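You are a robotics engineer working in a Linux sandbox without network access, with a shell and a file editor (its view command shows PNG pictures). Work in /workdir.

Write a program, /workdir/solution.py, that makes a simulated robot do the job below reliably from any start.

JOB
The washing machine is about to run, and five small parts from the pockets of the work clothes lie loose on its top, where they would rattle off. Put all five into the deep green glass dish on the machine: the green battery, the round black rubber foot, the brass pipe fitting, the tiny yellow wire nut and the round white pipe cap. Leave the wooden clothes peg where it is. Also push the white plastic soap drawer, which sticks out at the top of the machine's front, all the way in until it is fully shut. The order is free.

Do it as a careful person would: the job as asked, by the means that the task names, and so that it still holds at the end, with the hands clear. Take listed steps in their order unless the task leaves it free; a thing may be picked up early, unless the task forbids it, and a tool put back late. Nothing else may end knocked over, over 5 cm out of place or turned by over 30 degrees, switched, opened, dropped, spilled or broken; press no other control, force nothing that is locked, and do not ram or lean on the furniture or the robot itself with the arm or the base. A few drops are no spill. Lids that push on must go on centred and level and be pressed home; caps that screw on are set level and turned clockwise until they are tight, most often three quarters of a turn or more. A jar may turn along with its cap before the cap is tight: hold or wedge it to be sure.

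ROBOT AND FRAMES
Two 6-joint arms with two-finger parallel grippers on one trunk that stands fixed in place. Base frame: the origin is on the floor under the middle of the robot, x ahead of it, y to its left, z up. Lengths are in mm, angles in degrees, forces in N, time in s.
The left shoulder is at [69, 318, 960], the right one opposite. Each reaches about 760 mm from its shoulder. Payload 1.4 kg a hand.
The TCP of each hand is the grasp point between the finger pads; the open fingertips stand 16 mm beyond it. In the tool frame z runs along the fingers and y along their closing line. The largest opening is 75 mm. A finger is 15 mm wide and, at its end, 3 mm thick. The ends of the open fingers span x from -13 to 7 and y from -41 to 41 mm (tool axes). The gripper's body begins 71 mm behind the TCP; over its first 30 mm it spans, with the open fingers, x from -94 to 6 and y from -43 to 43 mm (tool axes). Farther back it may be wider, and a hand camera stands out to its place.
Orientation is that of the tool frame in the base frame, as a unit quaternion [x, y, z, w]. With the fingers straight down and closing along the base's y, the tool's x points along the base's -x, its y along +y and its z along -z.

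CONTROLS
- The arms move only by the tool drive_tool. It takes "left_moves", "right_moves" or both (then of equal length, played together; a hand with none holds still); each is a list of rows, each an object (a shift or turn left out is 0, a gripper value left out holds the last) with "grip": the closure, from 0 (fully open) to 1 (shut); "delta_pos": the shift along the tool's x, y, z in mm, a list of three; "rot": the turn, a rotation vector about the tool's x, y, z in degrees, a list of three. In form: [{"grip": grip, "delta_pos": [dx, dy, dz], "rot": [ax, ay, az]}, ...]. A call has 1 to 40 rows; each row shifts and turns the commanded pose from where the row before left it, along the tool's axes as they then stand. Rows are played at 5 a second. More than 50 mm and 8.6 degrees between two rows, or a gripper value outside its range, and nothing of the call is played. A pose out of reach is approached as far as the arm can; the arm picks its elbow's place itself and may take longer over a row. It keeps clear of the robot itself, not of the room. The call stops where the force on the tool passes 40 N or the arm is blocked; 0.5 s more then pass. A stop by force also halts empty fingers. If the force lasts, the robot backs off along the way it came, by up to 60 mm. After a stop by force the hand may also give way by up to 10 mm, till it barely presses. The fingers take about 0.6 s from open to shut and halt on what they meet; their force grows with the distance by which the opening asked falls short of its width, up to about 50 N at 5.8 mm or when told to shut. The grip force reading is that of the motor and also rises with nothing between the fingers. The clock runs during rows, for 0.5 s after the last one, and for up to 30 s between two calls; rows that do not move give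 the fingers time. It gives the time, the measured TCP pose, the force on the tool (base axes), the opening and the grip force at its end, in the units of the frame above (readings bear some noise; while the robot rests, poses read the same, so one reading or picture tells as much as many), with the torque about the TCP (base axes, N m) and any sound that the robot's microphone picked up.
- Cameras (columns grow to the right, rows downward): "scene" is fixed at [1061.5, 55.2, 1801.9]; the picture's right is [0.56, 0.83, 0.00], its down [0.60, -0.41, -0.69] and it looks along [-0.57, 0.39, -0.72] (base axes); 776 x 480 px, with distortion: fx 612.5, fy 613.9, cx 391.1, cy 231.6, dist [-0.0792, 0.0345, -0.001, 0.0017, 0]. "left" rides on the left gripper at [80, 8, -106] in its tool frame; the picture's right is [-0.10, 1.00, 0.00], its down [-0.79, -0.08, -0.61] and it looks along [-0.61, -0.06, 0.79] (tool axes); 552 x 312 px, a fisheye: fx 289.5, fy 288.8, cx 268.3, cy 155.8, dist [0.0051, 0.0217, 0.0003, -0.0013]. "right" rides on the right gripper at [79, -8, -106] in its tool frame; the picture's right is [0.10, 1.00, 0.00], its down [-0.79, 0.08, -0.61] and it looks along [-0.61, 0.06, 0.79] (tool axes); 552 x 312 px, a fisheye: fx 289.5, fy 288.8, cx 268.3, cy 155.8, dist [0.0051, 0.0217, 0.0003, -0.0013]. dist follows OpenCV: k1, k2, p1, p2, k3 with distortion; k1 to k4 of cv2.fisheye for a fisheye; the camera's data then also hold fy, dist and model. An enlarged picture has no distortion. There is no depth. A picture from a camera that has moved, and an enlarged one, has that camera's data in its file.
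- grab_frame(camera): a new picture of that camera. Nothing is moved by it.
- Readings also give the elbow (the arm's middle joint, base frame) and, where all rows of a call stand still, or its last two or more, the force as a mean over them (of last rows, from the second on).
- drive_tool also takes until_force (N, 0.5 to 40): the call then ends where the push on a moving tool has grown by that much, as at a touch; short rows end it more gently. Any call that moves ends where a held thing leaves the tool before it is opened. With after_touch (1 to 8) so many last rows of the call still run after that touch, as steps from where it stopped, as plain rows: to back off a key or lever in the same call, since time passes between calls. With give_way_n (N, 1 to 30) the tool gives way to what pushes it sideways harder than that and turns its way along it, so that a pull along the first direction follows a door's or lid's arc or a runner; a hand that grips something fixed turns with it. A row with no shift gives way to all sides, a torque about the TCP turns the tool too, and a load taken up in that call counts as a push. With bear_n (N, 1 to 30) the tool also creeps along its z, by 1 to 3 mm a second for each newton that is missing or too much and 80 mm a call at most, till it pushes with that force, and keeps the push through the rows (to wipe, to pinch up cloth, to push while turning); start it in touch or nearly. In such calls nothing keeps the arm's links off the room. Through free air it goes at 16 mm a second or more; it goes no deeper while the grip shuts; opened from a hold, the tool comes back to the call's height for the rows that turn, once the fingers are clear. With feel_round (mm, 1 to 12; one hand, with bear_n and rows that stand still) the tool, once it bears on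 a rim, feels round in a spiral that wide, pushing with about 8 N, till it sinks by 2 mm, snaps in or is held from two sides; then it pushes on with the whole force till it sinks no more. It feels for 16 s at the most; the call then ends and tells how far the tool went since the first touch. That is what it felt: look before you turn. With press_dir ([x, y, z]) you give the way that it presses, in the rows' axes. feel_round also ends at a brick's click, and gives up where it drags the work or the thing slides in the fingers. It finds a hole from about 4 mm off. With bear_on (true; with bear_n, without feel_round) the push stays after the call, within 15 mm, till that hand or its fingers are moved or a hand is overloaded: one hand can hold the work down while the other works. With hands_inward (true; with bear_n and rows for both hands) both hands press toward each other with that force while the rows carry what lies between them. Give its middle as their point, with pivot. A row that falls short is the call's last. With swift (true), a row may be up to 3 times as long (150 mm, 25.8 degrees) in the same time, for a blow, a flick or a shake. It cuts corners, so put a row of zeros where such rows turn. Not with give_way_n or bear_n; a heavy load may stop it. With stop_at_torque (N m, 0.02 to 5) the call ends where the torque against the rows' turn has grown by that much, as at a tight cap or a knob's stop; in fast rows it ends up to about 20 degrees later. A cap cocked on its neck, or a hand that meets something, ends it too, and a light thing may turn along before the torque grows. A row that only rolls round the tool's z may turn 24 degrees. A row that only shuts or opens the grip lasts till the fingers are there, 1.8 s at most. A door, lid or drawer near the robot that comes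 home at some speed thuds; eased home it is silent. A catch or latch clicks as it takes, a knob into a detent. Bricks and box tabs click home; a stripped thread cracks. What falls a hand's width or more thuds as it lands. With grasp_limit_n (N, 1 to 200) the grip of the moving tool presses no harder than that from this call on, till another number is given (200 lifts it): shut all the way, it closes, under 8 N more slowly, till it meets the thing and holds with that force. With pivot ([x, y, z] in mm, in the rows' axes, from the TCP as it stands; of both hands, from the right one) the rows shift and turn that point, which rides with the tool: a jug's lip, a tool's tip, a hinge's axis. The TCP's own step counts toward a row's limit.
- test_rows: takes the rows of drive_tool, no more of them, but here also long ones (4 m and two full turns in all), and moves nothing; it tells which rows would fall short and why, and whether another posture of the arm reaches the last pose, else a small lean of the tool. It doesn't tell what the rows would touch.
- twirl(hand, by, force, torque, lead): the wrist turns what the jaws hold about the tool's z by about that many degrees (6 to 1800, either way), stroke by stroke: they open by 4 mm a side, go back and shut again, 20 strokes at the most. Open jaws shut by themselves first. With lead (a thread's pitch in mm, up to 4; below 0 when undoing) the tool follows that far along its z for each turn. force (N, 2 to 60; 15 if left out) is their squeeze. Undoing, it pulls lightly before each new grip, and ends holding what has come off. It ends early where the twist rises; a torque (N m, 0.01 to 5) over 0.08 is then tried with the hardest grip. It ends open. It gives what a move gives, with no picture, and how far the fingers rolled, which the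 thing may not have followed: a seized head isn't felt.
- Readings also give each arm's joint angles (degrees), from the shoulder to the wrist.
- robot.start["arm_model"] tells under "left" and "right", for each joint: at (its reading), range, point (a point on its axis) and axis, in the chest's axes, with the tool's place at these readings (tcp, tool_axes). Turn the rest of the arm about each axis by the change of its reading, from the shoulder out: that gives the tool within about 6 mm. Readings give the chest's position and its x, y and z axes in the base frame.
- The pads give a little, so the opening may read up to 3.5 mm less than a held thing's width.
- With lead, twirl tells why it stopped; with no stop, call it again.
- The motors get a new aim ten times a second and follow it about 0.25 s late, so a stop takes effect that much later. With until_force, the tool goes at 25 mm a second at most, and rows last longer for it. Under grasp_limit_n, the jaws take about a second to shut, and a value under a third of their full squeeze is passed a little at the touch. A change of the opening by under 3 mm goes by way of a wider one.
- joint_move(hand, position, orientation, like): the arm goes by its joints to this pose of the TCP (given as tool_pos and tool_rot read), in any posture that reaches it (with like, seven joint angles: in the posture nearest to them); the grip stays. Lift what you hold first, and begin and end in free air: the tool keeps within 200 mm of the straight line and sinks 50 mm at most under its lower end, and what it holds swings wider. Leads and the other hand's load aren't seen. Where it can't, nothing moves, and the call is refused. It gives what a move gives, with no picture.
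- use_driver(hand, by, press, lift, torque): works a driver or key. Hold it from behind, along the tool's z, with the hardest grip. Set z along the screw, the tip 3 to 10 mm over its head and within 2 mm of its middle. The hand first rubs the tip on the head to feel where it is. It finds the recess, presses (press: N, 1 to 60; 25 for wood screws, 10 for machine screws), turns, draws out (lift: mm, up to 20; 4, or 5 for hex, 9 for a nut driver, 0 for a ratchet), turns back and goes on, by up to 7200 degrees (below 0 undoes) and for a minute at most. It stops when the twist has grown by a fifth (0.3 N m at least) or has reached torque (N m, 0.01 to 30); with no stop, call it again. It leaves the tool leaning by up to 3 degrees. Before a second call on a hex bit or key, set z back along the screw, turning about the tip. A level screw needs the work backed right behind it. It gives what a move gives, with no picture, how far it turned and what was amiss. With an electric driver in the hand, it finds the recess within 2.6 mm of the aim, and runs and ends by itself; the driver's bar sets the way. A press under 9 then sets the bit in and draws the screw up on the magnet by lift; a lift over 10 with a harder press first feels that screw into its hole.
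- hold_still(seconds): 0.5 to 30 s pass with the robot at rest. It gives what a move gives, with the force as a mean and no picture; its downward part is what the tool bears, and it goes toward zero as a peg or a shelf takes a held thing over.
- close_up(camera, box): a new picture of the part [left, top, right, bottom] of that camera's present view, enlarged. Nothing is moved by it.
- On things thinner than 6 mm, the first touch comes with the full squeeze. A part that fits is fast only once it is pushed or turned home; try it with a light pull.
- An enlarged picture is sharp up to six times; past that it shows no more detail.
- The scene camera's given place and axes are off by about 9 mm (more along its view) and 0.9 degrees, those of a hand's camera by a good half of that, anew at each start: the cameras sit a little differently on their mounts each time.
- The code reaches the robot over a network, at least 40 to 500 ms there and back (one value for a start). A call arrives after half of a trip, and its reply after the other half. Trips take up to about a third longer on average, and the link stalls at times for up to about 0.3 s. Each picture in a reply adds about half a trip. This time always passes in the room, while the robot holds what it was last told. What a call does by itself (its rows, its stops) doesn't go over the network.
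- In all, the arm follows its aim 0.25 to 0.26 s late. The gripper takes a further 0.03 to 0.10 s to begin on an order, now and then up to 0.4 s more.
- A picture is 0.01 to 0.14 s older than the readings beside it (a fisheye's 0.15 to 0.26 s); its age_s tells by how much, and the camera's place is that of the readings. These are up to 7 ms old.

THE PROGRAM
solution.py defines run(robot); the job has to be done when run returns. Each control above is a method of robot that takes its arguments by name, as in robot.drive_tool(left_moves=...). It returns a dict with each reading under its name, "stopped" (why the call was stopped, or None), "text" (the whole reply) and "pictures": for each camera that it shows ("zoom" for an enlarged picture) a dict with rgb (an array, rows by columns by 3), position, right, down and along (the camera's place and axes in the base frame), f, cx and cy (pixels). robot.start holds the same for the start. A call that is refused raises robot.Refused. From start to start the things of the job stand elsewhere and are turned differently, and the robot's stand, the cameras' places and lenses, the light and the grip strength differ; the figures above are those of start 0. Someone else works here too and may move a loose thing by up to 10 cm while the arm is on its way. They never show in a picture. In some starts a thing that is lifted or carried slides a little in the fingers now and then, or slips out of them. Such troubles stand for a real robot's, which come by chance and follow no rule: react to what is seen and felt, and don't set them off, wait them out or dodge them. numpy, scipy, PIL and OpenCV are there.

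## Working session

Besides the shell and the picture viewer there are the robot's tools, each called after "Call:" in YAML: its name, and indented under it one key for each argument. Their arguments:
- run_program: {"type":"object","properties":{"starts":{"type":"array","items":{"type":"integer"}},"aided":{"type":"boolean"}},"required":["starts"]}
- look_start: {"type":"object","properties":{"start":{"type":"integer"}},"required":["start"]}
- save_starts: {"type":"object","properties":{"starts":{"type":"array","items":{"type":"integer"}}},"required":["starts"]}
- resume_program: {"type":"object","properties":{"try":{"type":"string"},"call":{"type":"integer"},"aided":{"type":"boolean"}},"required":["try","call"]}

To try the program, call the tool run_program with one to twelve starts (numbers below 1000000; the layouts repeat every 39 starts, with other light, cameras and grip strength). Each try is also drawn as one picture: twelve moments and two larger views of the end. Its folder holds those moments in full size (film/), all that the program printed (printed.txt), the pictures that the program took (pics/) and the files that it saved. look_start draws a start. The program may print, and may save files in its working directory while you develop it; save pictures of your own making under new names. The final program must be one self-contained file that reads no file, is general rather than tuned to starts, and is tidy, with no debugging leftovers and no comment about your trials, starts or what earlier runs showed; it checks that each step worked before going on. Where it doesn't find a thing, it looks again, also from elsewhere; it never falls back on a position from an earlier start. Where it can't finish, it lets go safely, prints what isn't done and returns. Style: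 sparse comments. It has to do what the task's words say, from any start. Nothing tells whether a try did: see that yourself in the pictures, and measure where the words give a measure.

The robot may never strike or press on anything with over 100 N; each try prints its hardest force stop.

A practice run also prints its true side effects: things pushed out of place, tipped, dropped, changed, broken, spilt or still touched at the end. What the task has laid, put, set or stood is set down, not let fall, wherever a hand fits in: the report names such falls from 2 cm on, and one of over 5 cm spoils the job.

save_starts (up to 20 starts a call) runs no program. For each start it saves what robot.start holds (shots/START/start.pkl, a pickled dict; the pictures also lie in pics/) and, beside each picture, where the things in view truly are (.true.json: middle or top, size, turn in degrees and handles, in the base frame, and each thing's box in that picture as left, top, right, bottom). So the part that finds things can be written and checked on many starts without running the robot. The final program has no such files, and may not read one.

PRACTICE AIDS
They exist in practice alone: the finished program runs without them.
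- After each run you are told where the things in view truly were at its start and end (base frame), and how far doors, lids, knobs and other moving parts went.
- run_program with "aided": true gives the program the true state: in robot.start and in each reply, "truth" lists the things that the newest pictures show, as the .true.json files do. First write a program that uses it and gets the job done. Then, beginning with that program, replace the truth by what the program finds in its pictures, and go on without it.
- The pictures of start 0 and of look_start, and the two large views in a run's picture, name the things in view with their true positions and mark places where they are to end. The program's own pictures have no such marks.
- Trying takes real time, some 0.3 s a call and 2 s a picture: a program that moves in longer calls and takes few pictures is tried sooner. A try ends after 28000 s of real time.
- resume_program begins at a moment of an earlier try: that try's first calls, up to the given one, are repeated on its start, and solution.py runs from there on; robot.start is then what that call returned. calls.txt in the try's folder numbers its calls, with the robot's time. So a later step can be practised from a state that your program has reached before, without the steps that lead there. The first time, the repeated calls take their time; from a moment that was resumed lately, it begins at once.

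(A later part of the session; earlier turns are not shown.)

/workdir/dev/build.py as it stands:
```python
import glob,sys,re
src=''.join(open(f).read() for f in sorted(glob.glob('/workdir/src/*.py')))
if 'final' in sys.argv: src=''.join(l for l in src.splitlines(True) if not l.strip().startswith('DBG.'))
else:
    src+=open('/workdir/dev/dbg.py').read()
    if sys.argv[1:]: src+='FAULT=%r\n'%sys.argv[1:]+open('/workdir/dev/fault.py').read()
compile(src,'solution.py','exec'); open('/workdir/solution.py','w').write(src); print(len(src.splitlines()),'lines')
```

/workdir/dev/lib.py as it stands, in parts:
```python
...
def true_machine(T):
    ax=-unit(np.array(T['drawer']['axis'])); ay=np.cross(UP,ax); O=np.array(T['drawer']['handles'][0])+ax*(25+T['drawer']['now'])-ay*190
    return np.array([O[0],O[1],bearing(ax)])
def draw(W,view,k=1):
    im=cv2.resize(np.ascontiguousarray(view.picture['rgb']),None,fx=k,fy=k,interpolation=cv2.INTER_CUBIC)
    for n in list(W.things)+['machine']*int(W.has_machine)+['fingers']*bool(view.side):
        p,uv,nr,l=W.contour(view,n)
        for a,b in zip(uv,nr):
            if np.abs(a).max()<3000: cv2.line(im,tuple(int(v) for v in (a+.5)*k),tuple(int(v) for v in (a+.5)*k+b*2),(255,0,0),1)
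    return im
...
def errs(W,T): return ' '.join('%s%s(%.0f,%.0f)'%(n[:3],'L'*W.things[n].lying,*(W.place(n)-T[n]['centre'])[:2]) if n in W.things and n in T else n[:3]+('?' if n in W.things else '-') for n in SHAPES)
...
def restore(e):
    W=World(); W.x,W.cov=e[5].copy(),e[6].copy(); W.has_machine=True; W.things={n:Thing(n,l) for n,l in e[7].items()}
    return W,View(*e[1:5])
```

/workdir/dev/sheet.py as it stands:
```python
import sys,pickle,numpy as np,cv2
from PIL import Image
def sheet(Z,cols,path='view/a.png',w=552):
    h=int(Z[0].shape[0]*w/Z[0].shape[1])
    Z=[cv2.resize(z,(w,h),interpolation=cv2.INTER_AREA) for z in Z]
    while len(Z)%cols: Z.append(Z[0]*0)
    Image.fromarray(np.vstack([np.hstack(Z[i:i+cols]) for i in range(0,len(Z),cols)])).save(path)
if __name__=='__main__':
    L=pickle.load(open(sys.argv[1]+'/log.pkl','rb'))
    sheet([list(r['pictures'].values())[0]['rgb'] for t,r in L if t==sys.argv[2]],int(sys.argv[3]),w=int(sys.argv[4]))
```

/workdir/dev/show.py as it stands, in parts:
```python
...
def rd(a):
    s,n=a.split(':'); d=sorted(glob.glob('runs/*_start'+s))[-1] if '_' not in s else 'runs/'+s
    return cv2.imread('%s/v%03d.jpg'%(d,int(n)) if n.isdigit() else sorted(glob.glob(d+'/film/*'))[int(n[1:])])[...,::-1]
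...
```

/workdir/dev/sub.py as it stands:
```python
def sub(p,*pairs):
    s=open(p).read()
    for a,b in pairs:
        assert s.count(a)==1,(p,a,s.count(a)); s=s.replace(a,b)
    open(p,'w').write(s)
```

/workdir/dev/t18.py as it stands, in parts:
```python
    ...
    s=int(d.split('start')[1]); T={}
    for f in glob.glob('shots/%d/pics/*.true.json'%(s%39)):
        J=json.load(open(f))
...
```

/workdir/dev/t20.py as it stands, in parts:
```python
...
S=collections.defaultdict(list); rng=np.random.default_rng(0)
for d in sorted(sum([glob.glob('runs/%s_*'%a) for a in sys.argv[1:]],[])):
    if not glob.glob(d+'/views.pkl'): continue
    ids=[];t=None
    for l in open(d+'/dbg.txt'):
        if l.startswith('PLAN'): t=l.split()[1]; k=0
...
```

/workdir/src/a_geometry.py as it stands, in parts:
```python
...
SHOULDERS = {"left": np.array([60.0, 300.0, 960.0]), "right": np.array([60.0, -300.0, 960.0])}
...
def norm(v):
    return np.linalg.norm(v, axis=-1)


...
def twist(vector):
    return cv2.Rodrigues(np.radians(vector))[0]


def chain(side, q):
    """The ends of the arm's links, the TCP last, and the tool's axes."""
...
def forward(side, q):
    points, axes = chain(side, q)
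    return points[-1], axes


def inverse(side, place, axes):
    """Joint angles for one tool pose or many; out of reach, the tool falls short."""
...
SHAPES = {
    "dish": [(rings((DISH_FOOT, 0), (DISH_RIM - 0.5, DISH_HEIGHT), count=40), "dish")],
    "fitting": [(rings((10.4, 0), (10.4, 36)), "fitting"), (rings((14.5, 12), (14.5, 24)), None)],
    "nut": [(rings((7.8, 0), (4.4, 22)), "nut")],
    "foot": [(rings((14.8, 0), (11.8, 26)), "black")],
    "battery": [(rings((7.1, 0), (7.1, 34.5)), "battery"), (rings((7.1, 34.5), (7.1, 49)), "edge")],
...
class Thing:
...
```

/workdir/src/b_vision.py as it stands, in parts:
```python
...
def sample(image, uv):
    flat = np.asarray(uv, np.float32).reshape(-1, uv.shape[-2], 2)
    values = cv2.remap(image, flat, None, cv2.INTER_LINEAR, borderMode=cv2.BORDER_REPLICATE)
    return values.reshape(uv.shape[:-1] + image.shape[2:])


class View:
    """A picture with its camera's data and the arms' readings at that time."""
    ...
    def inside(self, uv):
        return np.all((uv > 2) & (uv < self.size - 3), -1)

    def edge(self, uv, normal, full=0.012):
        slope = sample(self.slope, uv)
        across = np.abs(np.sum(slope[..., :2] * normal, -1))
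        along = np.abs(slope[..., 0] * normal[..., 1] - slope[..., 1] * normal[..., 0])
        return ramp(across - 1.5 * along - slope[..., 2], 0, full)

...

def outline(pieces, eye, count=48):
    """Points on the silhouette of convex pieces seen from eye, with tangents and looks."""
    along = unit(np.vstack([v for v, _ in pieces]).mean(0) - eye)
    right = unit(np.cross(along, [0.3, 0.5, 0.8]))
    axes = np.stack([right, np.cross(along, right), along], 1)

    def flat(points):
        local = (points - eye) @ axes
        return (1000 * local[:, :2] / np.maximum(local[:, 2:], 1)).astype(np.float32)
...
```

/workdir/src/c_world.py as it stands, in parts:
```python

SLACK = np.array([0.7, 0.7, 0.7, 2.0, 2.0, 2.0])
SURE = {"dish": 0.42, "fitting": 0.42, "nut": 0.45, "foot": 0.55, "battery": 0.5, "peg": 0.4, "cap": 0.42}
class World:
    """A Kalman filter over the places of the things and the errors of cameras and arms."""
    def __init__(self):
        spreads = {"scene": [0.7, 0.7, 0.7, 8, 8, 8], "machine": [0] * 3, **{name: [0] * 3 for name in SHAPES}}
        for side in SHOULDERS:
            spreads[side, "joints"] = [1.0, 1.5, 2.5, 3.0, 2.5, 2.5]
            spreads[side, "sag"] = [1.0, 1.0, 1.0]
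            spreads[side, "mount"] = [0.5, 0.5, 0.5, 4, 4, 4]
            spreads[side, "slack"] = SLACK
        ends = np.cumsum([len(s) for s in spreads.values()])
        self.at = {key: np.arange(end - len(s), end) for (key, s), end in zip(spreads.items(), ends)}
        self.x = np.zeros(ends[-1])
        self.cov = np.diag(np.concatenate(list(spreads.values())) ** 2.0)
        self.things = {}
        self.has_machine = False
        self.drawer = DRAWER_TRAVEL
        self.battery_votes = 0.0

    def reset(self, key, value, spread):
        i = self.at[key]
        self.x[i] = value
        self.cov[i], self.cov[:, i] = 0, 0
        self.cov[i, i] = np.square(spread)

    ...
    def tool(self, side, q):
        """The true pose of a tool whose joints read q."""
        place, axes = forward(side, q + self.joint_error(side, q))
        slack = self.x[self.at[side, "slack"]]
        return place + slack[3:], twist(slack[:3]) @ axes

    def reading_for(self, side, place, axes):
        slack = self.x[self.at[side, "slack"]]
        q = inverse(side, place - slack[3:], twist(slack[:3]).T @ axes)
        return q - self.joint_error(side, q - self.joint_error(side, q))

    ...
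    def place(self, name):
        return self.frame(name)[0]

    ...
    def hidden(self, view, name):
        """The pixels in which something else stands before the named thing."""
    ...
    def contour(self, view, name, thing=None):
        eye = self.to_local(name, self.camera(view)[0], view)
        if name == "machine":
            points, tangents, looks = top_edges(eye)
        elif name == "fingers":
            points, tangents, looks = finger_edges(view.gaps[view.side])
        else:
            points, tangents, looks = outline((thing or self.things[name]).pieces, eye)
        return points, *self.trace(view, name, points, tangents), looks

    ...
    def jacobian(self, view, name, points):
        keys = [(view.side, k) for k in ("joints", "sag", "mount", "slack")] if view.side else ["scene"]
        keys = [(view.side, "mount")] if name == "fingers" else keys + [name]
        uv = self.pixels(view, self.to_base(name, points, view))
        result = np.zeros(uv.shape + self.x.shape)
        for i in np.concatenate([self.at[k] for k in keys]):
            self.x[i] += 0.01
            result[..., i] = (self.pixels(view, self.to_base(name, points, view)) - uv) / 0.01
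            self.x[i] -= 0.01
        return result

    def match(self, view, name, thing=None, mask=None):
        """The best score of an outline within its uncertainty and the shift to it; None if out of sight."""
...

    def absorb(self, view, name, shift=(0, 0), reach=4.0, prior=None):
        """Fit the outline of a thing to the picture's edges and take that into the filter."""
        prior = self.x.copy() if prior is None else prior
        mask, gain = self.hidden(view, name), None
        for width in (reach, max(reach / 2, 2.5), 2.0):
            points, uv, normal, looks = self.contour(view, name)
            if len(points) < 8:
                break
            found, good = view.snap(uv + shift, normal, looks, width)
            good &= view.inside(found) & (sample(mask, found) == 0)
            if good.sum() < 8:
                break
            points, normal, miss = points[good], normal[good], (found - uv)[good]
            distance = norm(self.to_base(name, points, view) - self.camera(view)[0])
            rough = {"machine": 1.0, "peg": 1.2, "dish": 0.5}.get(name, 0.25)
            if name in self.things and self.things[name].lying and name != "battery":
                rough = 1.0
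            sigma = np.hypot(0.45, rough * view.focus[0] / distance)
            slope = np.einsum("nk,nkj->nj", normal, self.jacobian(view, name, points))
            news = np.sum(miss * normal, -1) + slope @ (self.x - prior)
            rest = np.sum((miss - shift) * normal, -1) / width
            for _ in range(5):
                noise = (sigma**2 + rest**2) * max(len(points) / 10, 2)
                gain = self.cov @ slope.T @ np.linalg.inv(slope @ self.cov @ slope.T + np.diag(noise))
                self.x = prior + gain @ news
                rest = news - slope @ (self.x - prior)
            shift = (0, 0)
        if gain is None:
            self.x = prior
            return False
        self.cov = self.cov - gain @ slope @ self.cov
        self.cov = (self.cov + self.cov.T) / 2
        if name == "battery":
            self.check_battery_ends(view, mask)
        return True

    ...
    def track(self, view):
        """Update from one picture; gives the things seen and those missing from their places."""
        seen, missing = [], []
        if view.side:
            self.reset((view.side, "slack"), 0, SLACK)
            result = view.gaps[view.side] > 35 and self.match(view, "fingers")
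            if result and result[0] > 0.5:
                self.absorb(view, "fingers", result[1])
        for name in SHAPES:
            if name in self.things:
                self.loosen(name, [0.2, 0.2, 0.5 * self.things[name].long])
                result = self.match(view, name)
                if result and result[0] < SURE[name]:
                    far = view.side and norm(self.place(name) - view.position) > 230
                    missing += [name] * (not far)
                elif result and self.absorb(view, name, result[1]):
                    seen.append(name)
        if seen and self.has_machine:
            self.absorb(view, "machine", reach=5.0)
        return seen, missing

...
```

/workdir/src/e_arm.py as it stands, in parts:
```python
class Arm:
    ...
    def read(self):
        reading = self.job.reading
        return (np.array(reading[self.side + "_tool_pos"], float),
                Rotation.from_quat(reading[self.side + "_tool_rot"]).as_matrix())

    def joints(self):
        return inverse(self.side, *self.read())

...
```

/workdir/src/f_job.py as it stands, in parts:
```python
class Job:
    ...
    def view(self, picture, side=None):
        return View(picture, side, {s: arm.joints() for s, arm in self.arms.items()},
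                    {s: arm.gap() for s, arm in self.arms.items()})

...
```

View /workdir/view/a.png

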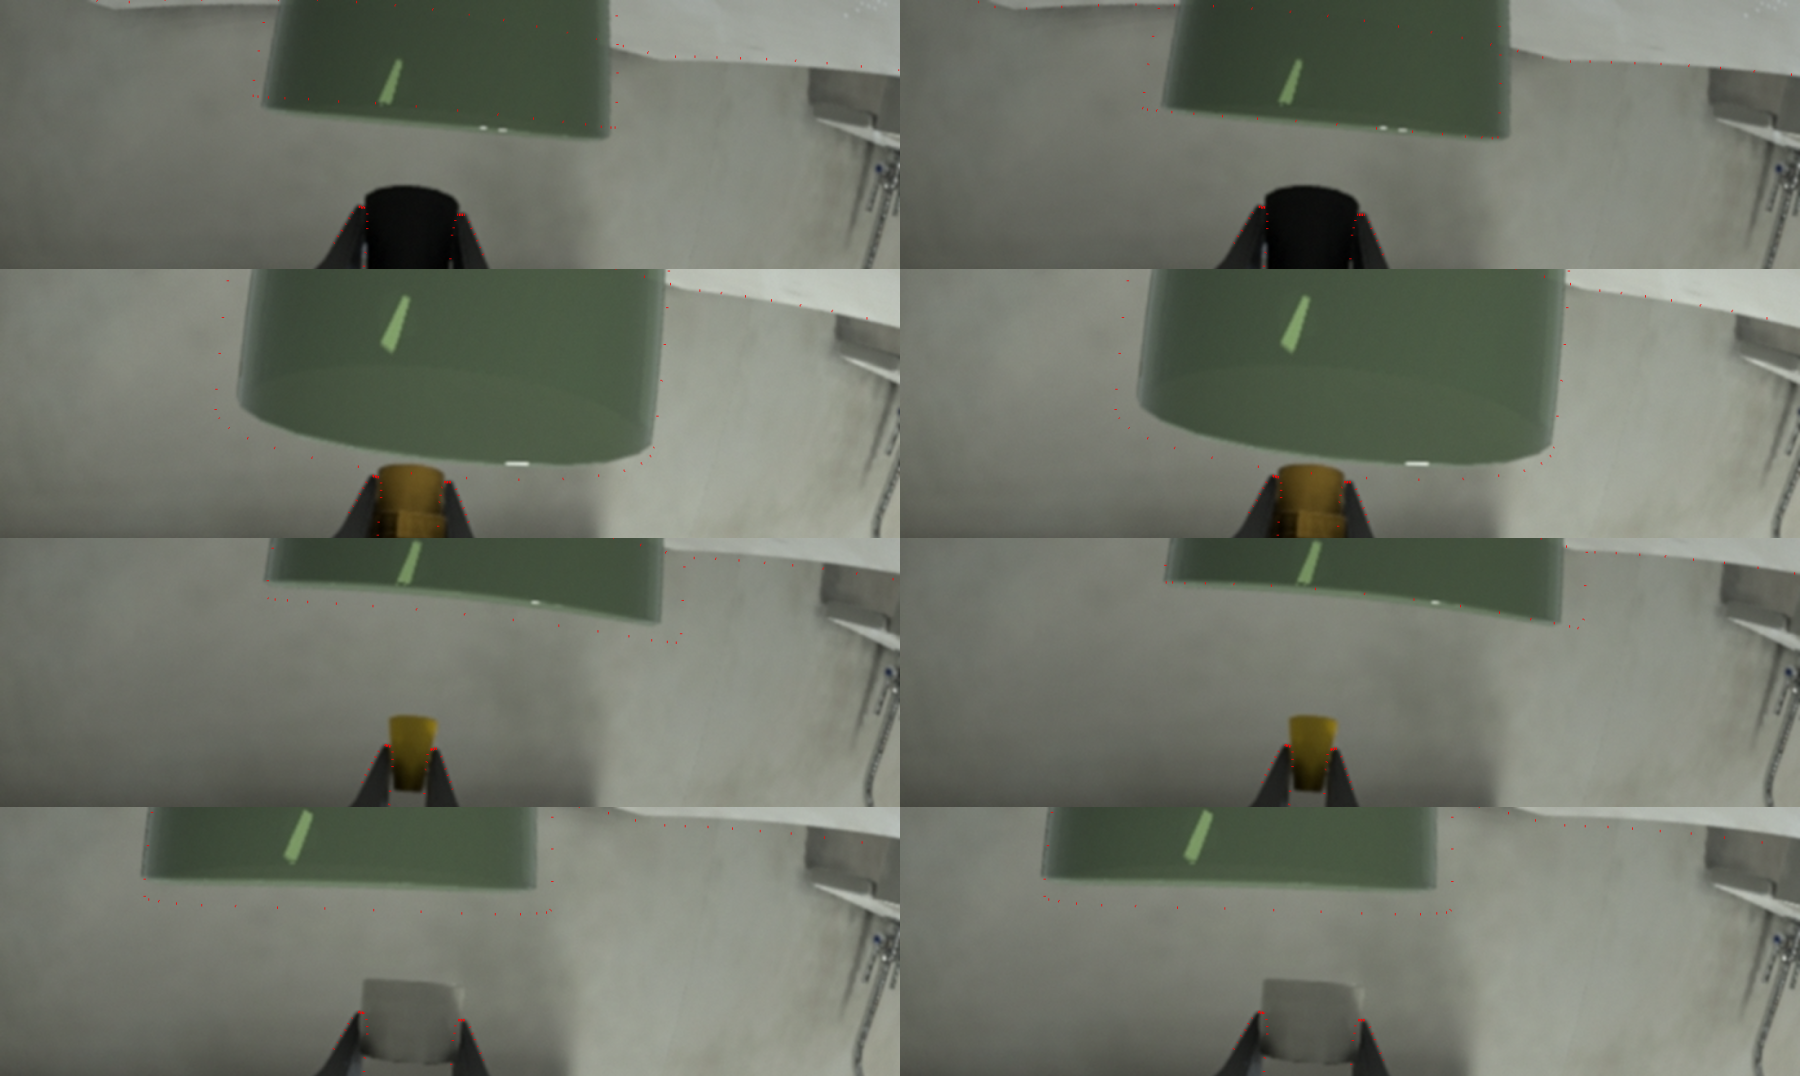

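```bash
cd /workdir && python - <<'E'
exec(open('dev/sub.py').read())
sub('src/c_world.py',
('''            rest = np.sum((miss - shift) * normal, -1) / width
''','''            rest = np.sum((found - uv - shift)[good] * normal, -1) / width
'''),
('def absorb(self, view, name, shift=(0, 0), reach=4.0, prior=None):','def absorb(self, view, name, shift=0, reach=4.0):'),
('''        prior = self.x.copy() if prior is None else prior
        mask, gain = self.hidden(view, name), None''','''        prior, mask, gain = self.x.copy(), self.hidden(view, name), None'''),
('            shift = (0, 0)\n','            shift = 0\n'))
E
python - <<'E'
exec(open('/workdir/dev/lib.py').read())
Z=[]
for n in (10,15,20,25):
    e=[e for e in pickle.load(open('runs/013_start75/views.pkl','rb')) if e[0]==n][0]
    W,v=restore(e); p=W.tool(v.side,v.joints[v.side])[0]-W.place('dish');  print(W.track(v),W.x[W.at[v.side,'slack']],W.tool(v.side,v.joints[v.side])[0]-W.place('dish')-p,v.joints[v.side]); Z.append(draw(W,v,2))
sheet([z[:330] for z in Z],2,w=800)
E
python dev/build.py move
```

```text
(['dish'], []) [-0.2  0.   0.  -2.   2.2 -0.8] [-3.   3.4 -3.8] [11.9 60.5 41.4 -0.5  1.4  0.8]
(['dish'], []) [-0.1 -0.1  0.  -5.7 -2.5  0.1] [-7.5 -3.4 -0. ] [ 11.8  65.8  38.6 -11.1   1.6   0.7]
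(['dish'], []) [-0.1 -0.3  0.1  0.1  0.7  2.2] [0.1 0.8 4. ] [10.7 62.9 37.6 -4.9 -0.5  0.5]
(['dish'], []) [-0.6  0.2 -0.1 -0.7 -1.7  3.1] [-1.  -2.2  4. ] [14.5 62.1 40.2 -6.6  3.2  1.4]
1378 lines
```

View /workdir/view/a.png

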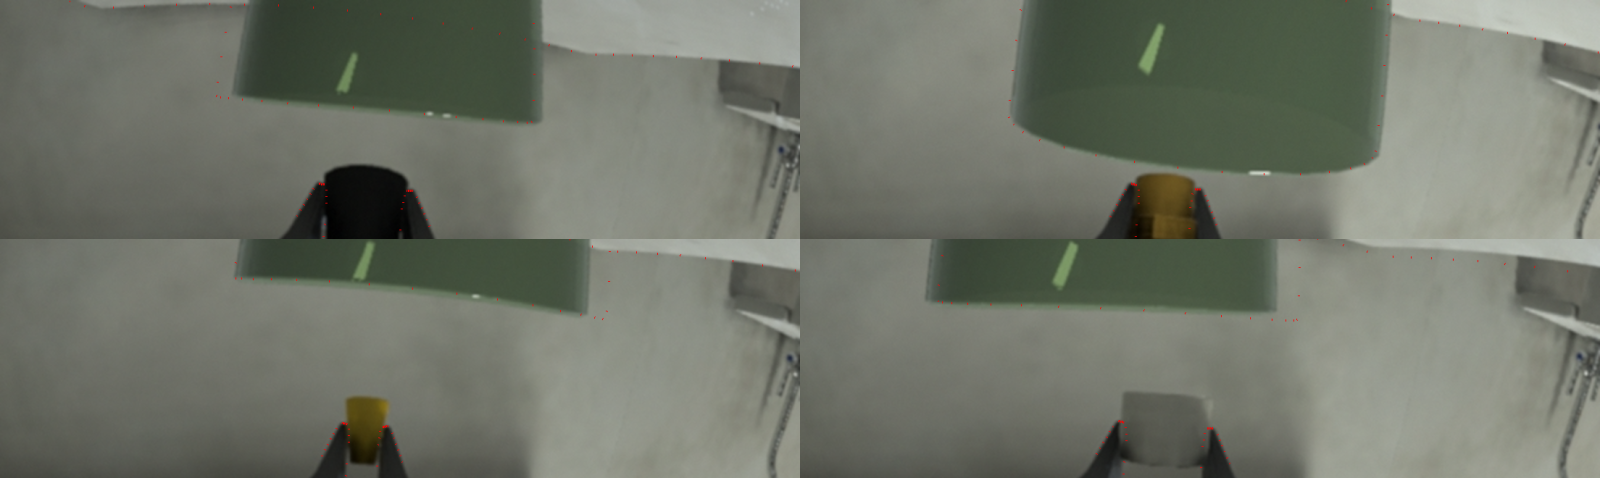

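Call:
save_starts:
  starts: [75,72,77,44,42,48,63,65,5002,100014,4025,2032]

```text
shots/75: start.pkl, pics/000_scene.true.json, pics/000_right.true.json, pics/000_left.true.json
shots/72: start.pkl, pics/000_scene.true.json, pics/000_right.true.json, pics/000_left.true.json
shots/77: start.pkl, pics/000_scene.true.json, pics/000_right.true.json, pics/000_left.true.json
shots/44: start.pkl, pics/000_scene.true.json, pics/000_right.true.json, pics/000_left.true.json
shots/42: start.pkl, pics/000_scene.true.json, pics/000_right.true.json, pics/000_left.true.json
shots/48: start.pkl, pics/000_scene.true.json, pics/000_right.true.json, pics/000_left.true.json
shots/63: start.pkl, pics/000_scene.true.json, pics/000_right.true.json, pics/000_left.true.json
shots/65: start.pkl, pics/000_scene.true.json, pics/000_right.true.json, pics/000_left.true.json
shots/5002: start.pkl, pics/000_scene.true.json, pics/000_right.true.json, pics/000_left.true.json
shots/100014: start.pkl, pics/000_scene.true.json, pics/000_right.true.json, pics/000_left.true.json
shots/4025: start.pkl, pics/000_scene.true.json, pics/000_right.true.json, pics/000_left.true.json
shots/2032: start.pkl, pics/000_scene.true.json, pics/000_right.true.json, pics/000_left.true.json
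```

```bash
cd /workdir && cat > dev/t21.py <<'E'
exec(open('/workdir/dev/lib.py').read())
for d in sorted(sum([glob.glob('runs/%s_*'%a) for a in sys.argv[1:]],[])):
    s=int(d.split('start')[1]); T={}
    for f in glob.glob('shots/%d/pics/*.true.json'%s):
        J=json.load(open(f))
        for t in (J['things'] if isinstance(J,dict) else J): T[t['name'].split()[-1].replace('nipple','fitting')]=t
    if not T: continue
    e=pickle.load(open(d+'/views.pkl','rb'))[-1]; W=World(); W.x=e[5]; W.things={n:Thing(n) for n in SHAPES}
    h='right' if abs(W.x[W.at['right','mount']]).sum()>0 else 'left'
    print(s,errs(W,T),T['dish']['size'],'m',W.x[W.at['machine']]-true_machine(T),'J',W.x[W.at[h,'joints']],W.x[W.at[h,'sag']],W.x[W.at[h,'mount']])
E
python dev/t21.py 013 014
```

```text
42 dis(-12,-3) fit(-11,-3) nut(-11,-2) foo(-11,-3) bat(-13,-3) cap(339,-79) peg? [120.0, 114.0, 85.0] m [-8.1 -1.3 -0.4] J [-0.5 -0.1 -0.9  4.3 -0.5  0.9] [0.5 0.7 0.7] [-0.1 -0.9  0.   7.7 -1.  -8.4]
44 dis(-4,15) fit(-3,12) nut(-4,12) foo(207,9) bat(-1,15) cap(-14,-70) peg(-1,16) [120.0, 114.0, 85.0] m [-1.7 10.6  1.3] J [ 1.8 -0.8 -0.4  0.4  1.9  0.2] [0.2 0.9 0.4] [ 0.  -0.3  0.7  7.6  1.5 -7.4]
48 dis(-13,-3) fit(-14,-1) nut(-13,-1) foo(-15,-3) bat(-15,-4) cap(256,-124) peg(-14,-4) [120.0, 114.0, 85.0] m [-15.3   0.2  -0.6] J [-0.4  0.4 -1.1  4.8 -0.2 -2.1] [0.2 1.1 1.1] [ 0.2 -0.4  0.1  3.  -0.6 -1.4]
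63 dis(2,1) fit(2,-1) nut(3,-0) foo(321,-12) bat(4,1) cap(252,-50) peg(2,1) [120.0, 114.0, 85.0] m [3.2 0.5 0.3] J [ 0.5 -0.6 -0.2 -0.2  1.  -2.7] [0.4 0.2 0. ] [ 0.1 -0.5 -0.2 -4.3  4.4 -0.5]
65 dis(1,-0) fit(0,-1) nut(1,-0) foo(185,-204) bat(1,-3) cap(428,-464) peg(1,-0) [120.0, 114.0, 85.0] m [ 1.5 -1.1  0.1] J [ 0.9 -0.8  0.2 -0.   2.3 -2.4] [ 0.3  0.2 -0. ] [-0.3 -0.2  0.3  1.4  0.6 -4.4]
72 dis(9,-5) fit(12,-4) nut(13,-2) foo(-53,-162) bat(10,0) cap(206,-161) peg(8,-4) [120.0, 114.0, 85.0] m [11.1 -1.3 -0.7] J [ 0.1 -0.4 -0.7 -0.8  1.5  3.7] [ 0.4  0.1 -0.1] [ 0.2 -0.  -0.3  7.1 -1.5 -3.2]
75 dis(-18,-10) fit(-18,-9) nut(-16,-8) foo(445,414) bat(-19,-9) cap(409,47) peg(-20,-11) [120.0, 114.0, 85.0] m [-15.4  -7.5  -0.8] J [-1.3  0.1 -0.8  6.1 -1.5 -0.8] [0.5 0.9 1.2] [-0.4 -0.2  0.1  4.2  7.3 -0.8]
77 dis(-2,-9) fit(-1,-7) nut(-2,-8) foo(-52,-27) bat(-55,301) cap(406,34) peg(-5,-9) [120.0, 114.0, 85.0] m [-2.6 -5.5 -0.6] J [-0.3 -1.   0.7  0.6  0.9 -0.6] [0.3 0.5 0.3] [ 0.1 -0.6  0.1 -2.4 -6.3  5.1]
100014 dis(1,1) fit(1,-0) nut(1,0) foo(40,-94) bat(3,0) cap(461,182) peg(3,1) [120.0, 114.0, 85.0] m [2.7 0.4 0.5] J [ 0.2 -0.5 -0.7  0.4  0.1 -6.7] [ 0.6  0.1 -0.2] [ 0.2 -0.6 -0.2 -1.6  6.5  3.9]
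2032 dis(-1,-1) fit(-0,-1) nut(-1,-1) foo(96,545) bat(0,-1) cap(208,54) peg(-0,-0) [120.0, 114.0, 85.0] m [ 0.4 -1.7  0.2] J [-0.1 -0.6  0.1  0.1 -0.5 -2.8] [0.1 0.9 0.5] [ 0.6 -0.3  0.3  7.7 -7.6 -1.1]
4025 dis(6,14) fit(4,9) nut(5,11) foo(-203,-254) bat(8,10) cap(246,-152) peg(8,12) [120.0, 114.0, 85.0] m [5.6 8.7 0.9] J [ 0.6 -0.1 -0.6 -0.6 -1.9 -2.4] [0.2 0.4 0.5] [ 0.3  0.   0.5 -4.6 -1.9  0.1]
5002 dis(-9,-7) fit(-10,-7) nut(-8,-6) foo(-8,-6) bat(-10,-7) cap(107,-251) peg? [120.0, 114.0, 85.0] m [-8.6 -5.6 -0.5] J [-0.4 -0.7  0.9  2.4  0.4  1.2] [0.  0.6 0.3] [ 0.1 -0.4 -0.4 -3.9  4.3  2.4]
```

```bash
cd /workdir && cat > dev/t22.py <<'E'
exec(open('/workdir/dev/lib.py').read())
class W2(World):
    def __init__(s,J,S,tip,base):
        spreads = {"scene": [0.7, 0.7, 0.7, 8, 8, 8], "machine": [0] * 3, **{name: [0] * 3 for name in SHAPES}}
        for side in SHOULDERS:
            spreads[side, "joints"] = J; spreads[side, "sag"] = list(S)+list(tip)+list(base)
            spreads[side, "mount"] = [0.5, 0.5, 0.5, 4, 4, 4]; spreads[side, "slack"] = SLACK
        ends = np.cumsum([len(x) for x in spreads.values()])
        s.at = {key: np.arange(end - len(x), end) for (key, x), end in zip(spreads.items(), ends)}
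        s.x = np.zeros(ends[-1]); s.cov = np.diag(np.concatenate(list(spreads.values())) ** 2.0)
        s.things = {}; s.has_machine = True; s.battery_votes = 0.0
    def tool(s,side,q):
        points = np.array(chain(side, q)[0]); lever = norm((points[-1] - points[1:4])[:, :2]) / 500
        g=s.x[s.at[side,'sag']]
        place, axes = forward(side, q + s.x[s.at[side, "joints"]] + np.r_[0, g[:3] * lever, 0, 0])
        slack = s.x[s.at[side, "slack"]]
        return place + slack[3:]+g[6:9], twist(slack[:3]) @ axes@twist(g[3:6])
M={'now':([1,1.5,2.5,3,2.5,2.5],[1,1,1],[0]*3,[0]*3),
   'tip':([1,1.5,2.5,3,2.5,2.5],[1,1,1],[3,3,0],[0]*3),
   'base':([1,1.5,2.5,3,2.5,2.5],[1,1,1],[0]*3,[10]*3),
   'wide':([2,4,6,6,3,3],[3,3,3],[0]*3,[0]*3),
   'all':([2,3,4,4,3,3],[2,2,2],[3,3,0],[8]*3)}
exec(open('dev/models.py').read())
def load(d):
    L=pickle.load(open(d+'/views.pkl','rb')); k=[i for i,e in enumerate(L) if e[2] or e[0]=='drawer'][0]
    return L[k if L[k][0]=='drawer' else k-1],[(e,View(*e[1:5])) for e in L[k:] if e[0]!='drawer' and e[2]]
fix='fix' in sys.argv
for s in sys.argv[1].split(','):
    d=sorted(glob.glob('runs/*_start'+s))[-1]; T={}
    for f in glob.glob('shots/%s/pics/*.true.json'%s):
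        J=json.load(open(f))
        for t in (J['things'] if isinstance(J,dict) else J): T[t['name'].split()[-1].replace('nipple','fitting')]=t
    e0,V=load(d)
    for m in sys.argv[2].split(','):
        W=W2(*M[m]); n=W.at['left','joints'][0]; W.x[:n]=e0[5][:n]; W.cov[:n,:n]=e0[6][:n,:n]; W.things={k:Thing(k,l) for k,l in e0[7].items()}
        if s=='65': del W.things['cap']
        E=[];ns=0
        for k,(e,v) in enumerate(V):
            for nme in list(W.things):
                if nme not in e[7]: del W.things[nme]
            rel=lambda:W.tool(v.side,v.joints[v.side])[0]-W.place('dish')
            W.reset((v.side,'slack'),0,SLACK); p=rel(); ns+=len(W.track(v)[0]); E.append(rel()-p)
            if fix and k==0:
                for nme in W.things:
                    if nme in T and nme!='peg':
                        i=W.at[nme][:2]; K=W.cov[:,i]@np.linalg.inv(W.cov[np.ix_(i,i)]+np.eye(2)); W.x+=K@(np.array(T[nme]['centre'][:2])-W.x[i]); W.cov-=K@W.cov[i]
        E=np.array(E[2:]); h=v.side
        print(s,m.ljust(4),ns,'rms',np.sqrt((E**2).mean(0)),'dish',(W.place('dish')-T['dish']['centre'])[:2].round(),'J',W.x[W.at[h,'joints']],W.x[W.at[h,'sag']],flush=True)
E
echo > dev/models.py; (python dev/t22.py 75,48 now,tip,base,wide,all > view/o1 &  python dev/t22.py 42,44 now,tip,base,wide,all > view/o2; wait); (python dev/t22.py 75,48,72,4025 all fix > view/o3 &  python dev/t22.py 42,44,5002,77 all fix > view/o4; wait); cat view/o[1-4] | tr -s ' '
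```

```text
75 now 51 rms [2.3 2.2 2.2] dish [-16. -10.] J [-1.2 0.5 -0.8 6.2 -1.4 -0.8] [0.3 0.5 0.9 0. 0. 0. 0. 0. 0. ]
75 tip 51 rms [2.7 2.1 2.2] dish [-15. -10.] J [-1.2 0.5 -0.9 6. -1.3 -0.9] [ 0.4 0.5 0.9 -0.1 0.2 0. 0. 0. 0. ]
75 base 51 rms [2.5 2.4 2.3] dish [-13. -12.] J [-1. 0.3 -1.2 6.7 -1.4 -0.8] [ 0.4 0.5 0.9 0. 0. 0. 2.5 -4.2 -3. ]
42 now 58 rms [2. 1.4 1.9] dish [-12. -4.] J [-0.7 -0.2 -0.6 4.3 -0.6 0.9] [0.6 0.5 0.5 0. 0. 0. 0. 0. 0. ]
42 tip 57 rms [1.8 1.3 1.8] dish [-13. -4.] J [-0.6 -0.2 -0.6 4.4 -0.5 0.9] [ 0.5 0.5 0.5 -0.1 -0.4 0. 0. 0. 0. ]
42 base 57 rms [1.5 1.4 1.9] dish [-13. -11.] J [-0.4 -1. -1.1 5.1 -0.4 1. ] [ 0.7 0.7 0.7 0. 0. 0. 0.8 -8.9 -7.2]Traceback (most recent call last):
  File "/workdir/dev/t22.py", line 42, in <module>
    W.reset((v.side,'slack'),0,SLACK); p=rel(); ns+=len(W.track(v)[0]); E.append(rel()-p)
                                                        ~~~~~~~^^^
  File "/workdir/src/c_world.py", line 235, in track
    result = self.match(view, name)
  File "/workdir/src/c_world.py", line 163, in match
    shown = view.inside(tried) & (sample(mask, tried) == 0)
                                  ~~~~~~^^^^^^^^^^^^^
  File "/workdir/src/b_vision.py", line 11, in sample
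    values = cv2.remap(image, flat, None, cv2.INTER_LINEAR, borderMode=cv2.BORDER_REPLICATE)
cv2.error: OpenCV(4.12.0) /io/opencv/modules/imgproc/src/imgwarp.cpp:1713: error: (-215:Assertion failed) dst.cols < SHRT_MAX && dst.rows < SHRT_MAX && src.cols < SHRT_MAX && src.rows < SHRT_MAX in function 'remap'

Traceback (most recent call last):
  File "/workdir/dev/t22.py", line 42, in <module>
    W.reset((v.side,'slack'),0,SLACK); p=rel(); ns+=len(W.track(v)[0]); E.append(rel()-p)
                                                        ~~~~~~~^^^
  File "/workdir/src/c_world.py", line 235, in track
    result = self.match(view, name)
  File "/workdir/src/c_world.py", line 163, in match
    shown = view.inside(tried) & (sample(mask, tried) == 0)
                                  ~~~~~~^^^^^^^^^^^^^
  File "/workdir/src/b_vision.py", line 11, in sample
    values = cv2.remap(image, flat, None, cv2.INTER_LINEAR, borderMode=cv2.BORDER_REPLICATE)
cv2.error: OpenCV(4.12.0) /io/opencv/modules/imgproc/src/imgwarp.cpp:1713: error: (-215:Assertion failed) dst.cols < SHRT_MAX && dst.rows < SHRT_MAX && src.cols < SHRT_MAX && src.rows < SHRT_MAX in function 'remap'

Traceback (most recent call last):
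  File "/workdir/dev/t22.py", line 42, in <module>
    W.reset((v.side,'slack'),0,SLACK); p=rel(); ns+=len(W.track(v)[0]); E.append(rel()-p)
                                                        ~~~~~~~^^^
  File "/workdir/src/c_world.py", line 235, in track
    result = self.match(view, name)
  File "/workdir/src/c_world.py", line 163, in match
    shown = view.inside(tried) & (sample(mask, tried) == 0)
                                  ~~~~~~^^^^^^^^^^^^^
  File "/workdir/src/b_vision.py", line 11, in sample
    values = cv2.remap(image, flat, None, cv2.INTER_LINEAR, borderMode=cv2.BORDER_REPLICATE)
cv2.error: OpenCV(4.12.0) /io/opencv/modules/imgproc/src/imgwarp.cpp:1713: error: (-215:Assertion failed) dst.cols < SHRT_MAX && dst.rows < SHRT_MAX && src.cols < SHRT_MAX && src.rows < SHRT_MAX in function 'remap'

Traceback (most recent call last):
  File "/workdir/dev/t22.py", line 42, in <module>
    W.reset((v.side,'slack'),0,SLACK); p=rel(); ns+=len(W.track(v)[0]); E.append(rel()-p)
                                                        ~~~~~~~^^^
  File "/workdir/src/c_world.py", line 235, in track
    result = self.match(view, name)
  File "/workdir/src/c_world.py", line 163, in match
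    shown = view.inside(tried) & (sample(mask, tried) == 0)
                                  ~~~~~~^^^^^^^^^^^^^
  File "/workdir/src/b_vision.py", line 11, in sample
    values = cv2.remap(image, flat, None, cv2.INTER_LINEAR, borderMode=cv2.BORDER_REPLICATE)
cv2.error: OpenCV(4.12.0) /io/opencv/modules/imgproc/src/imgwarp.cpp:1713: error: (-215:Assertion failed) dst.cols < SHRT_MAX && dst.rows < SHRT_MAX && src.cols < SHRT_MAX && src.rows < SHRT_MAX in function 'remap'
```

```bash
cd /workdir && python - <<'E'
exec(open('dev/sub.py').read())
sub('src/b_vision.py',
('''    flat = np.asarray(uv, np.float32).reshape(-1, uv.shape[-2], 2)
    values = cv2.remap(image, flat, None, cv2.INTER_LINEAR, borderMode=cv2.BORDER_REPLICATE)
    return values.reshape(uv.shape[:-1] + image.shape[2:])
''','''    count = uv.size // 2
    block = np.resize(uv.astype(np.float32), (count // 512 + 1, 512, 2))
    values = cv2.remap(image, block, None, cv2.INTER_LINEAR, borderMode=cv2.BORDER_REPLICATE)
    return values.reshape(-1, *image.shape[2:])[:count].reshape(uv.shape[:-1] + image.shape[2:])
'''))
E
export OMP_NUM_THREADS=1 OPENBLAS_NUM_THREADS=1
(python dev/t22.py 75,48 now,wide,all > view/o1 &  python dev/t22.py 42,44 now,wide,all > view/o2; wait); (python dev/t22.py 75,48,72,4025 all fix > view/o3 &  python dev/t22.py 42,44,5002,77 all fix > view/o4; wait); cat view/o[1-4] | tr -s ' '
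```

```text
75 now 51 rms [2.3 2.2 2.2] dish [-16. -10.] J [-1.2 0.5 -0.8 6.2 -1.4 -0.8] [0.3 0.5 0.9 0. 0. 0. 0. 0. 0. ]
75 wide 51 rms [3. 1.9 2.7] dish [-14. -12.] J [-1.3 1.5 -1.9 5.7 -1.5 -0.9] [-0.4 1.5 2.9 0. 0. 0. 0. 0. 0. ]
75 all 51 rms [3.1 1.8 2.4] dish [-14. -13.] J [-1.3 0.6 -1.8 6.3 -1.4 -0.8] [ 0.1 1. 2.2 -0. 0.3 0. 0.5 -2. -4.6]
48 now 58 rms [2.1 1.7 2.1] dish [-12. -2.] J [-0.4 0.5 -1.1 4.8 -0.2 -2.1] [0.2 0.9 1.1 0. 0. 0. 0. 0. 0. ]
48 wide 58 rms [2.2 1.7 2.5] dish [-13. -2.] J [-0.5 0.8 -1.8 4.7 -0.3 -2.2] [-0.2 2.1 1.7 0. 0. 0. 0. 0. 0. ]
48 all 58 rms [1.9 2.5 2.4] dish [-6. 4.] J [-0.2 -0.2 -1.9 6. -0.5 -2. ] [ 0.4 0.9 1.7 0.7 -0.2 0. 9.6 3.4 -7.7]
42 now 58 rms [2. 1.4 1.9] dish [-12. -4.] J [-0.7 -0.2 -0.6 4.3 -0.6 0.9] [0.6 0.5 0.5 0. 0. 0. 0. 0. 0. ]
42 wide 57 rms [2. 1.3 2. ] dish [-13. -6.] J [-0.8 -0.3 -1. 4.3 -0.6 0.9] [0.6 1.2 0.3 0. 0. 0. 0. 0. 0. ]
42 all 57 rms [1.4 1.4 1.7] dish [-13. -10.] J [-0.4 -1.2 -1.5 5.1 -0.4 1.1] [ 0.8 1. 1.3 -0.1 -0.2 0. 1. -7.6 -7.9]
44 now 68 rms [2.5 3.8 3.8] dish [-1. 13.] J [ 1.6 -0.9 -0.5 0. 1.7 0.2] [0.3 1.2 0.6 0. 0. 0. 0. 0. 0. ]
44 wide 67 rms [2.5 4.2 4.6] dish [-0. 12.] J [ 1.5 -0.2 -2. 0.2 1.8 0.2] [-0.4 3. 0.5 0. 0. 0. 0. 0. 0. ]
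44 all 68 rms [2.6 5.4 3.8] dish [-1. 8.] J [ 0.7 -0. -1.2 -0.2 1.2 0.2] [-0.2 2. 0.6 1. -0.4 0. -3.4 4.4 2.5]
75 all 51 rms [2.9 2.4 2.6] dish [0. 0.] J [-0.5 0.9 -1.7 6.2 -1.6 -0.9] [-0. 0.9 2.2 0.1 0.2 0. 16.9 -0.2 -3. ]
48 all 58 rms [1.8 2.1 2.8] dish [-1. 0.] J [-0. -0.2 -1.9 6. -0.5 -2. ] [ 0.4 0.9 1.7 0.7 -0.2 0. 15.8 -1.6 -7.6]
72 all 48 rms [3. 1.4 1.3] dish [ 2. -1.] J [ 0.3 0.1 -1.9 -1.5 1.9 3.5] [ 0. 1.4 1.9 -0.7 0.6 0. -14.3 1.6 -0.6]
4025 all 46 rms [1.5 1.8 1.3] dish [-0. 1.] J [-0.2 -0.1 -0.5 -0.9 -2. -2.4] [ 0. 0.9 0.5 0.1 0.3 0. -5.2 -3.6 1.5]
42 all 57 rms [1.4 1.4 1.9] dish [-0. -0.] J [-0.1 -1.2 -1.3 5. -0.4 1. ] [ 0.9 0.9 1. -0. -0.2 0. 13.9 -1.3 -7.4]
44 all 67 rms [2.2 3.9 3.9] dish [-0. -0.] J [ 0.2 -0.3 -1. -0.4 1.4 0.1] [-0.1 2. 1. 0.8 -0.3 0. -4.2 2.3 2.3]
5002 all 52 rms [1.3 1.9 0.8] dish [1. 0.] J [ 0.7 -0.7 0.1 2.3 0.1 1.2] [ 0.1 1. 0.5 0.4 0.2 0. 13. -7.8 -1.4]
77 all 57 rms [1. 1.8 0.8] dish [-0. 0.] J [ 0.1 -0.5 -0. 0.6 -0.2 -0.6] [ 0.2 0.8 0.6 1.1 -0.5 0. 2.7 -0.4 0.8]
```

```bash
cd /workdir && export OMP_NUM_THREADS=1 && cat > dev/t23.py <<'E'
exec(open('/workdir/dev/lib.py').read())
E=[]
for d in sorted(glob.glob('runs/01[34]_*')):
    if not glob.glob(d+'/views.pkl'): continue
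    ids=[];t=None
    for l in open(d+'/dbg.txt'):
        if l.startswith('PLAN'): t=l.split()[1]; k=0
        elif t=='release' and l.startswith('  look') and k<1: ids.append(int(l.split()[1])); k+=1
    E+=[e for e in pickle.load(open(d+'/views.pkl','rb')) if e[0] in ids]
o=outline
for cnt,reach,sl in ((48,4,2),(48,8,2),(48,12,2),(48,8,3),(48,12,3),(96,8,3)):
    outline=lambda p,e,count=48:o(p,e,cnt)
    R=[];rng=np.random.default_rng(0)
    for e in E:
        W,v=restore(e); W.reset((v.side,'slack'),np.r_[0,0,0,rng.normal(0,3,3)],[.7]*3+[sl]*3)
        m=W.match(v,'dish')
        if not m or m[0]<.42: R.append(0); continue
        W.absorb(v,'dish',m[1],reach); _,uv,n,l=W.contour(v,'dish'); ok=v.inside(uv)
        ev=np.max([v.edge(uv+k*n,n,0.02) for k in (-2,0,2)],0)
        R.append(min(ev[ok&(s*n[:,0]>.7)].mean() if (ok&(s*n[:,0]>.7)).any() else 1 for s in (1,-1))+1e-3)
    R=np.array(R); print(cnt,reach,sl,len(R),'unseen',(R==0).sum(),'one side off',((R>0)&(R<.3)).sum())
E
python dev/t23.py
```

```text
48 4 2 85 unseen 0 one side off 10
48 8 2 85 unseen 0 one side off 10
48 12 2 85 unseen 0 one side off 7
48 8 3 85 unseen 0 one side off 3
48 12 3 85 unseen 0 one side off 4
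96 8 3 85 unseen 0 one side off 0
```

```bash
cd /workdir && python - <<'E'
exec(open('dev/sub.py').read())
sub('src/c_world.py',
('SLACK = np.array([0.7, 0.7, 0.7, 2.0, 2.0, 2.0])','SLACK = np.array([0.7, 0.7, 0.7, 2.7, 2.7, 2.7])'),
('outline((thing or self.things[name]).pieces, eye)','outline((thing or self.things[name]).pieces, eye, 96 if name == "dish" else 48)'),
('elif result and self.absorb(view, name, result[1]):','elif result and self.absorb(view, name, result[1], 8.0 if view.side and name == "dish" else 4.0):'),
('''            spreads[side, "sag"] = [1.0, 1.0, 1.0]
''','''            spreads[side, "sag"] = [1.0, 1.0, 1.0]
            spreads[side, "offset"] = [7.0, 6.0, 4.0]
'''),
('return place + slack[3:], twist(slack[:3]) @ axes','return place + slack[3:] + self.x[self.at[side, "offset"]], twist(slack[:3]) @ axes'),
('q = inverse(side, place - slack[3:], twist','q = inverse(side, place - slack[3:] - self.x[self.at[side, "offset"]], twist'),
('("joints", "sag", "mount", "slack")','("joints", "sag", "offset", "mount", "slack")'))
sub('src/b_vision.py',('def outline(pieces, eye, count=48):','def outline(pieces, eye, count):'))
sub('dev/lib.py',('''    W=World(); W.x,W.cov=e[5].copy(),e[6].copy(); W.has''','''    W=World(); k=np.arange(len(W.x))
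    if len(e[5])<len(k): k=np.setdiff1d(k,np.r_[W.at['left','offset'],W.at['right','offset']]); W.cov[:]=0
    W.x[k],W.cov[np.ix_(k,k)]=e[5],e[6]; W.has'''))
E
python dev/build.py move
```

```text
1380 lines
```

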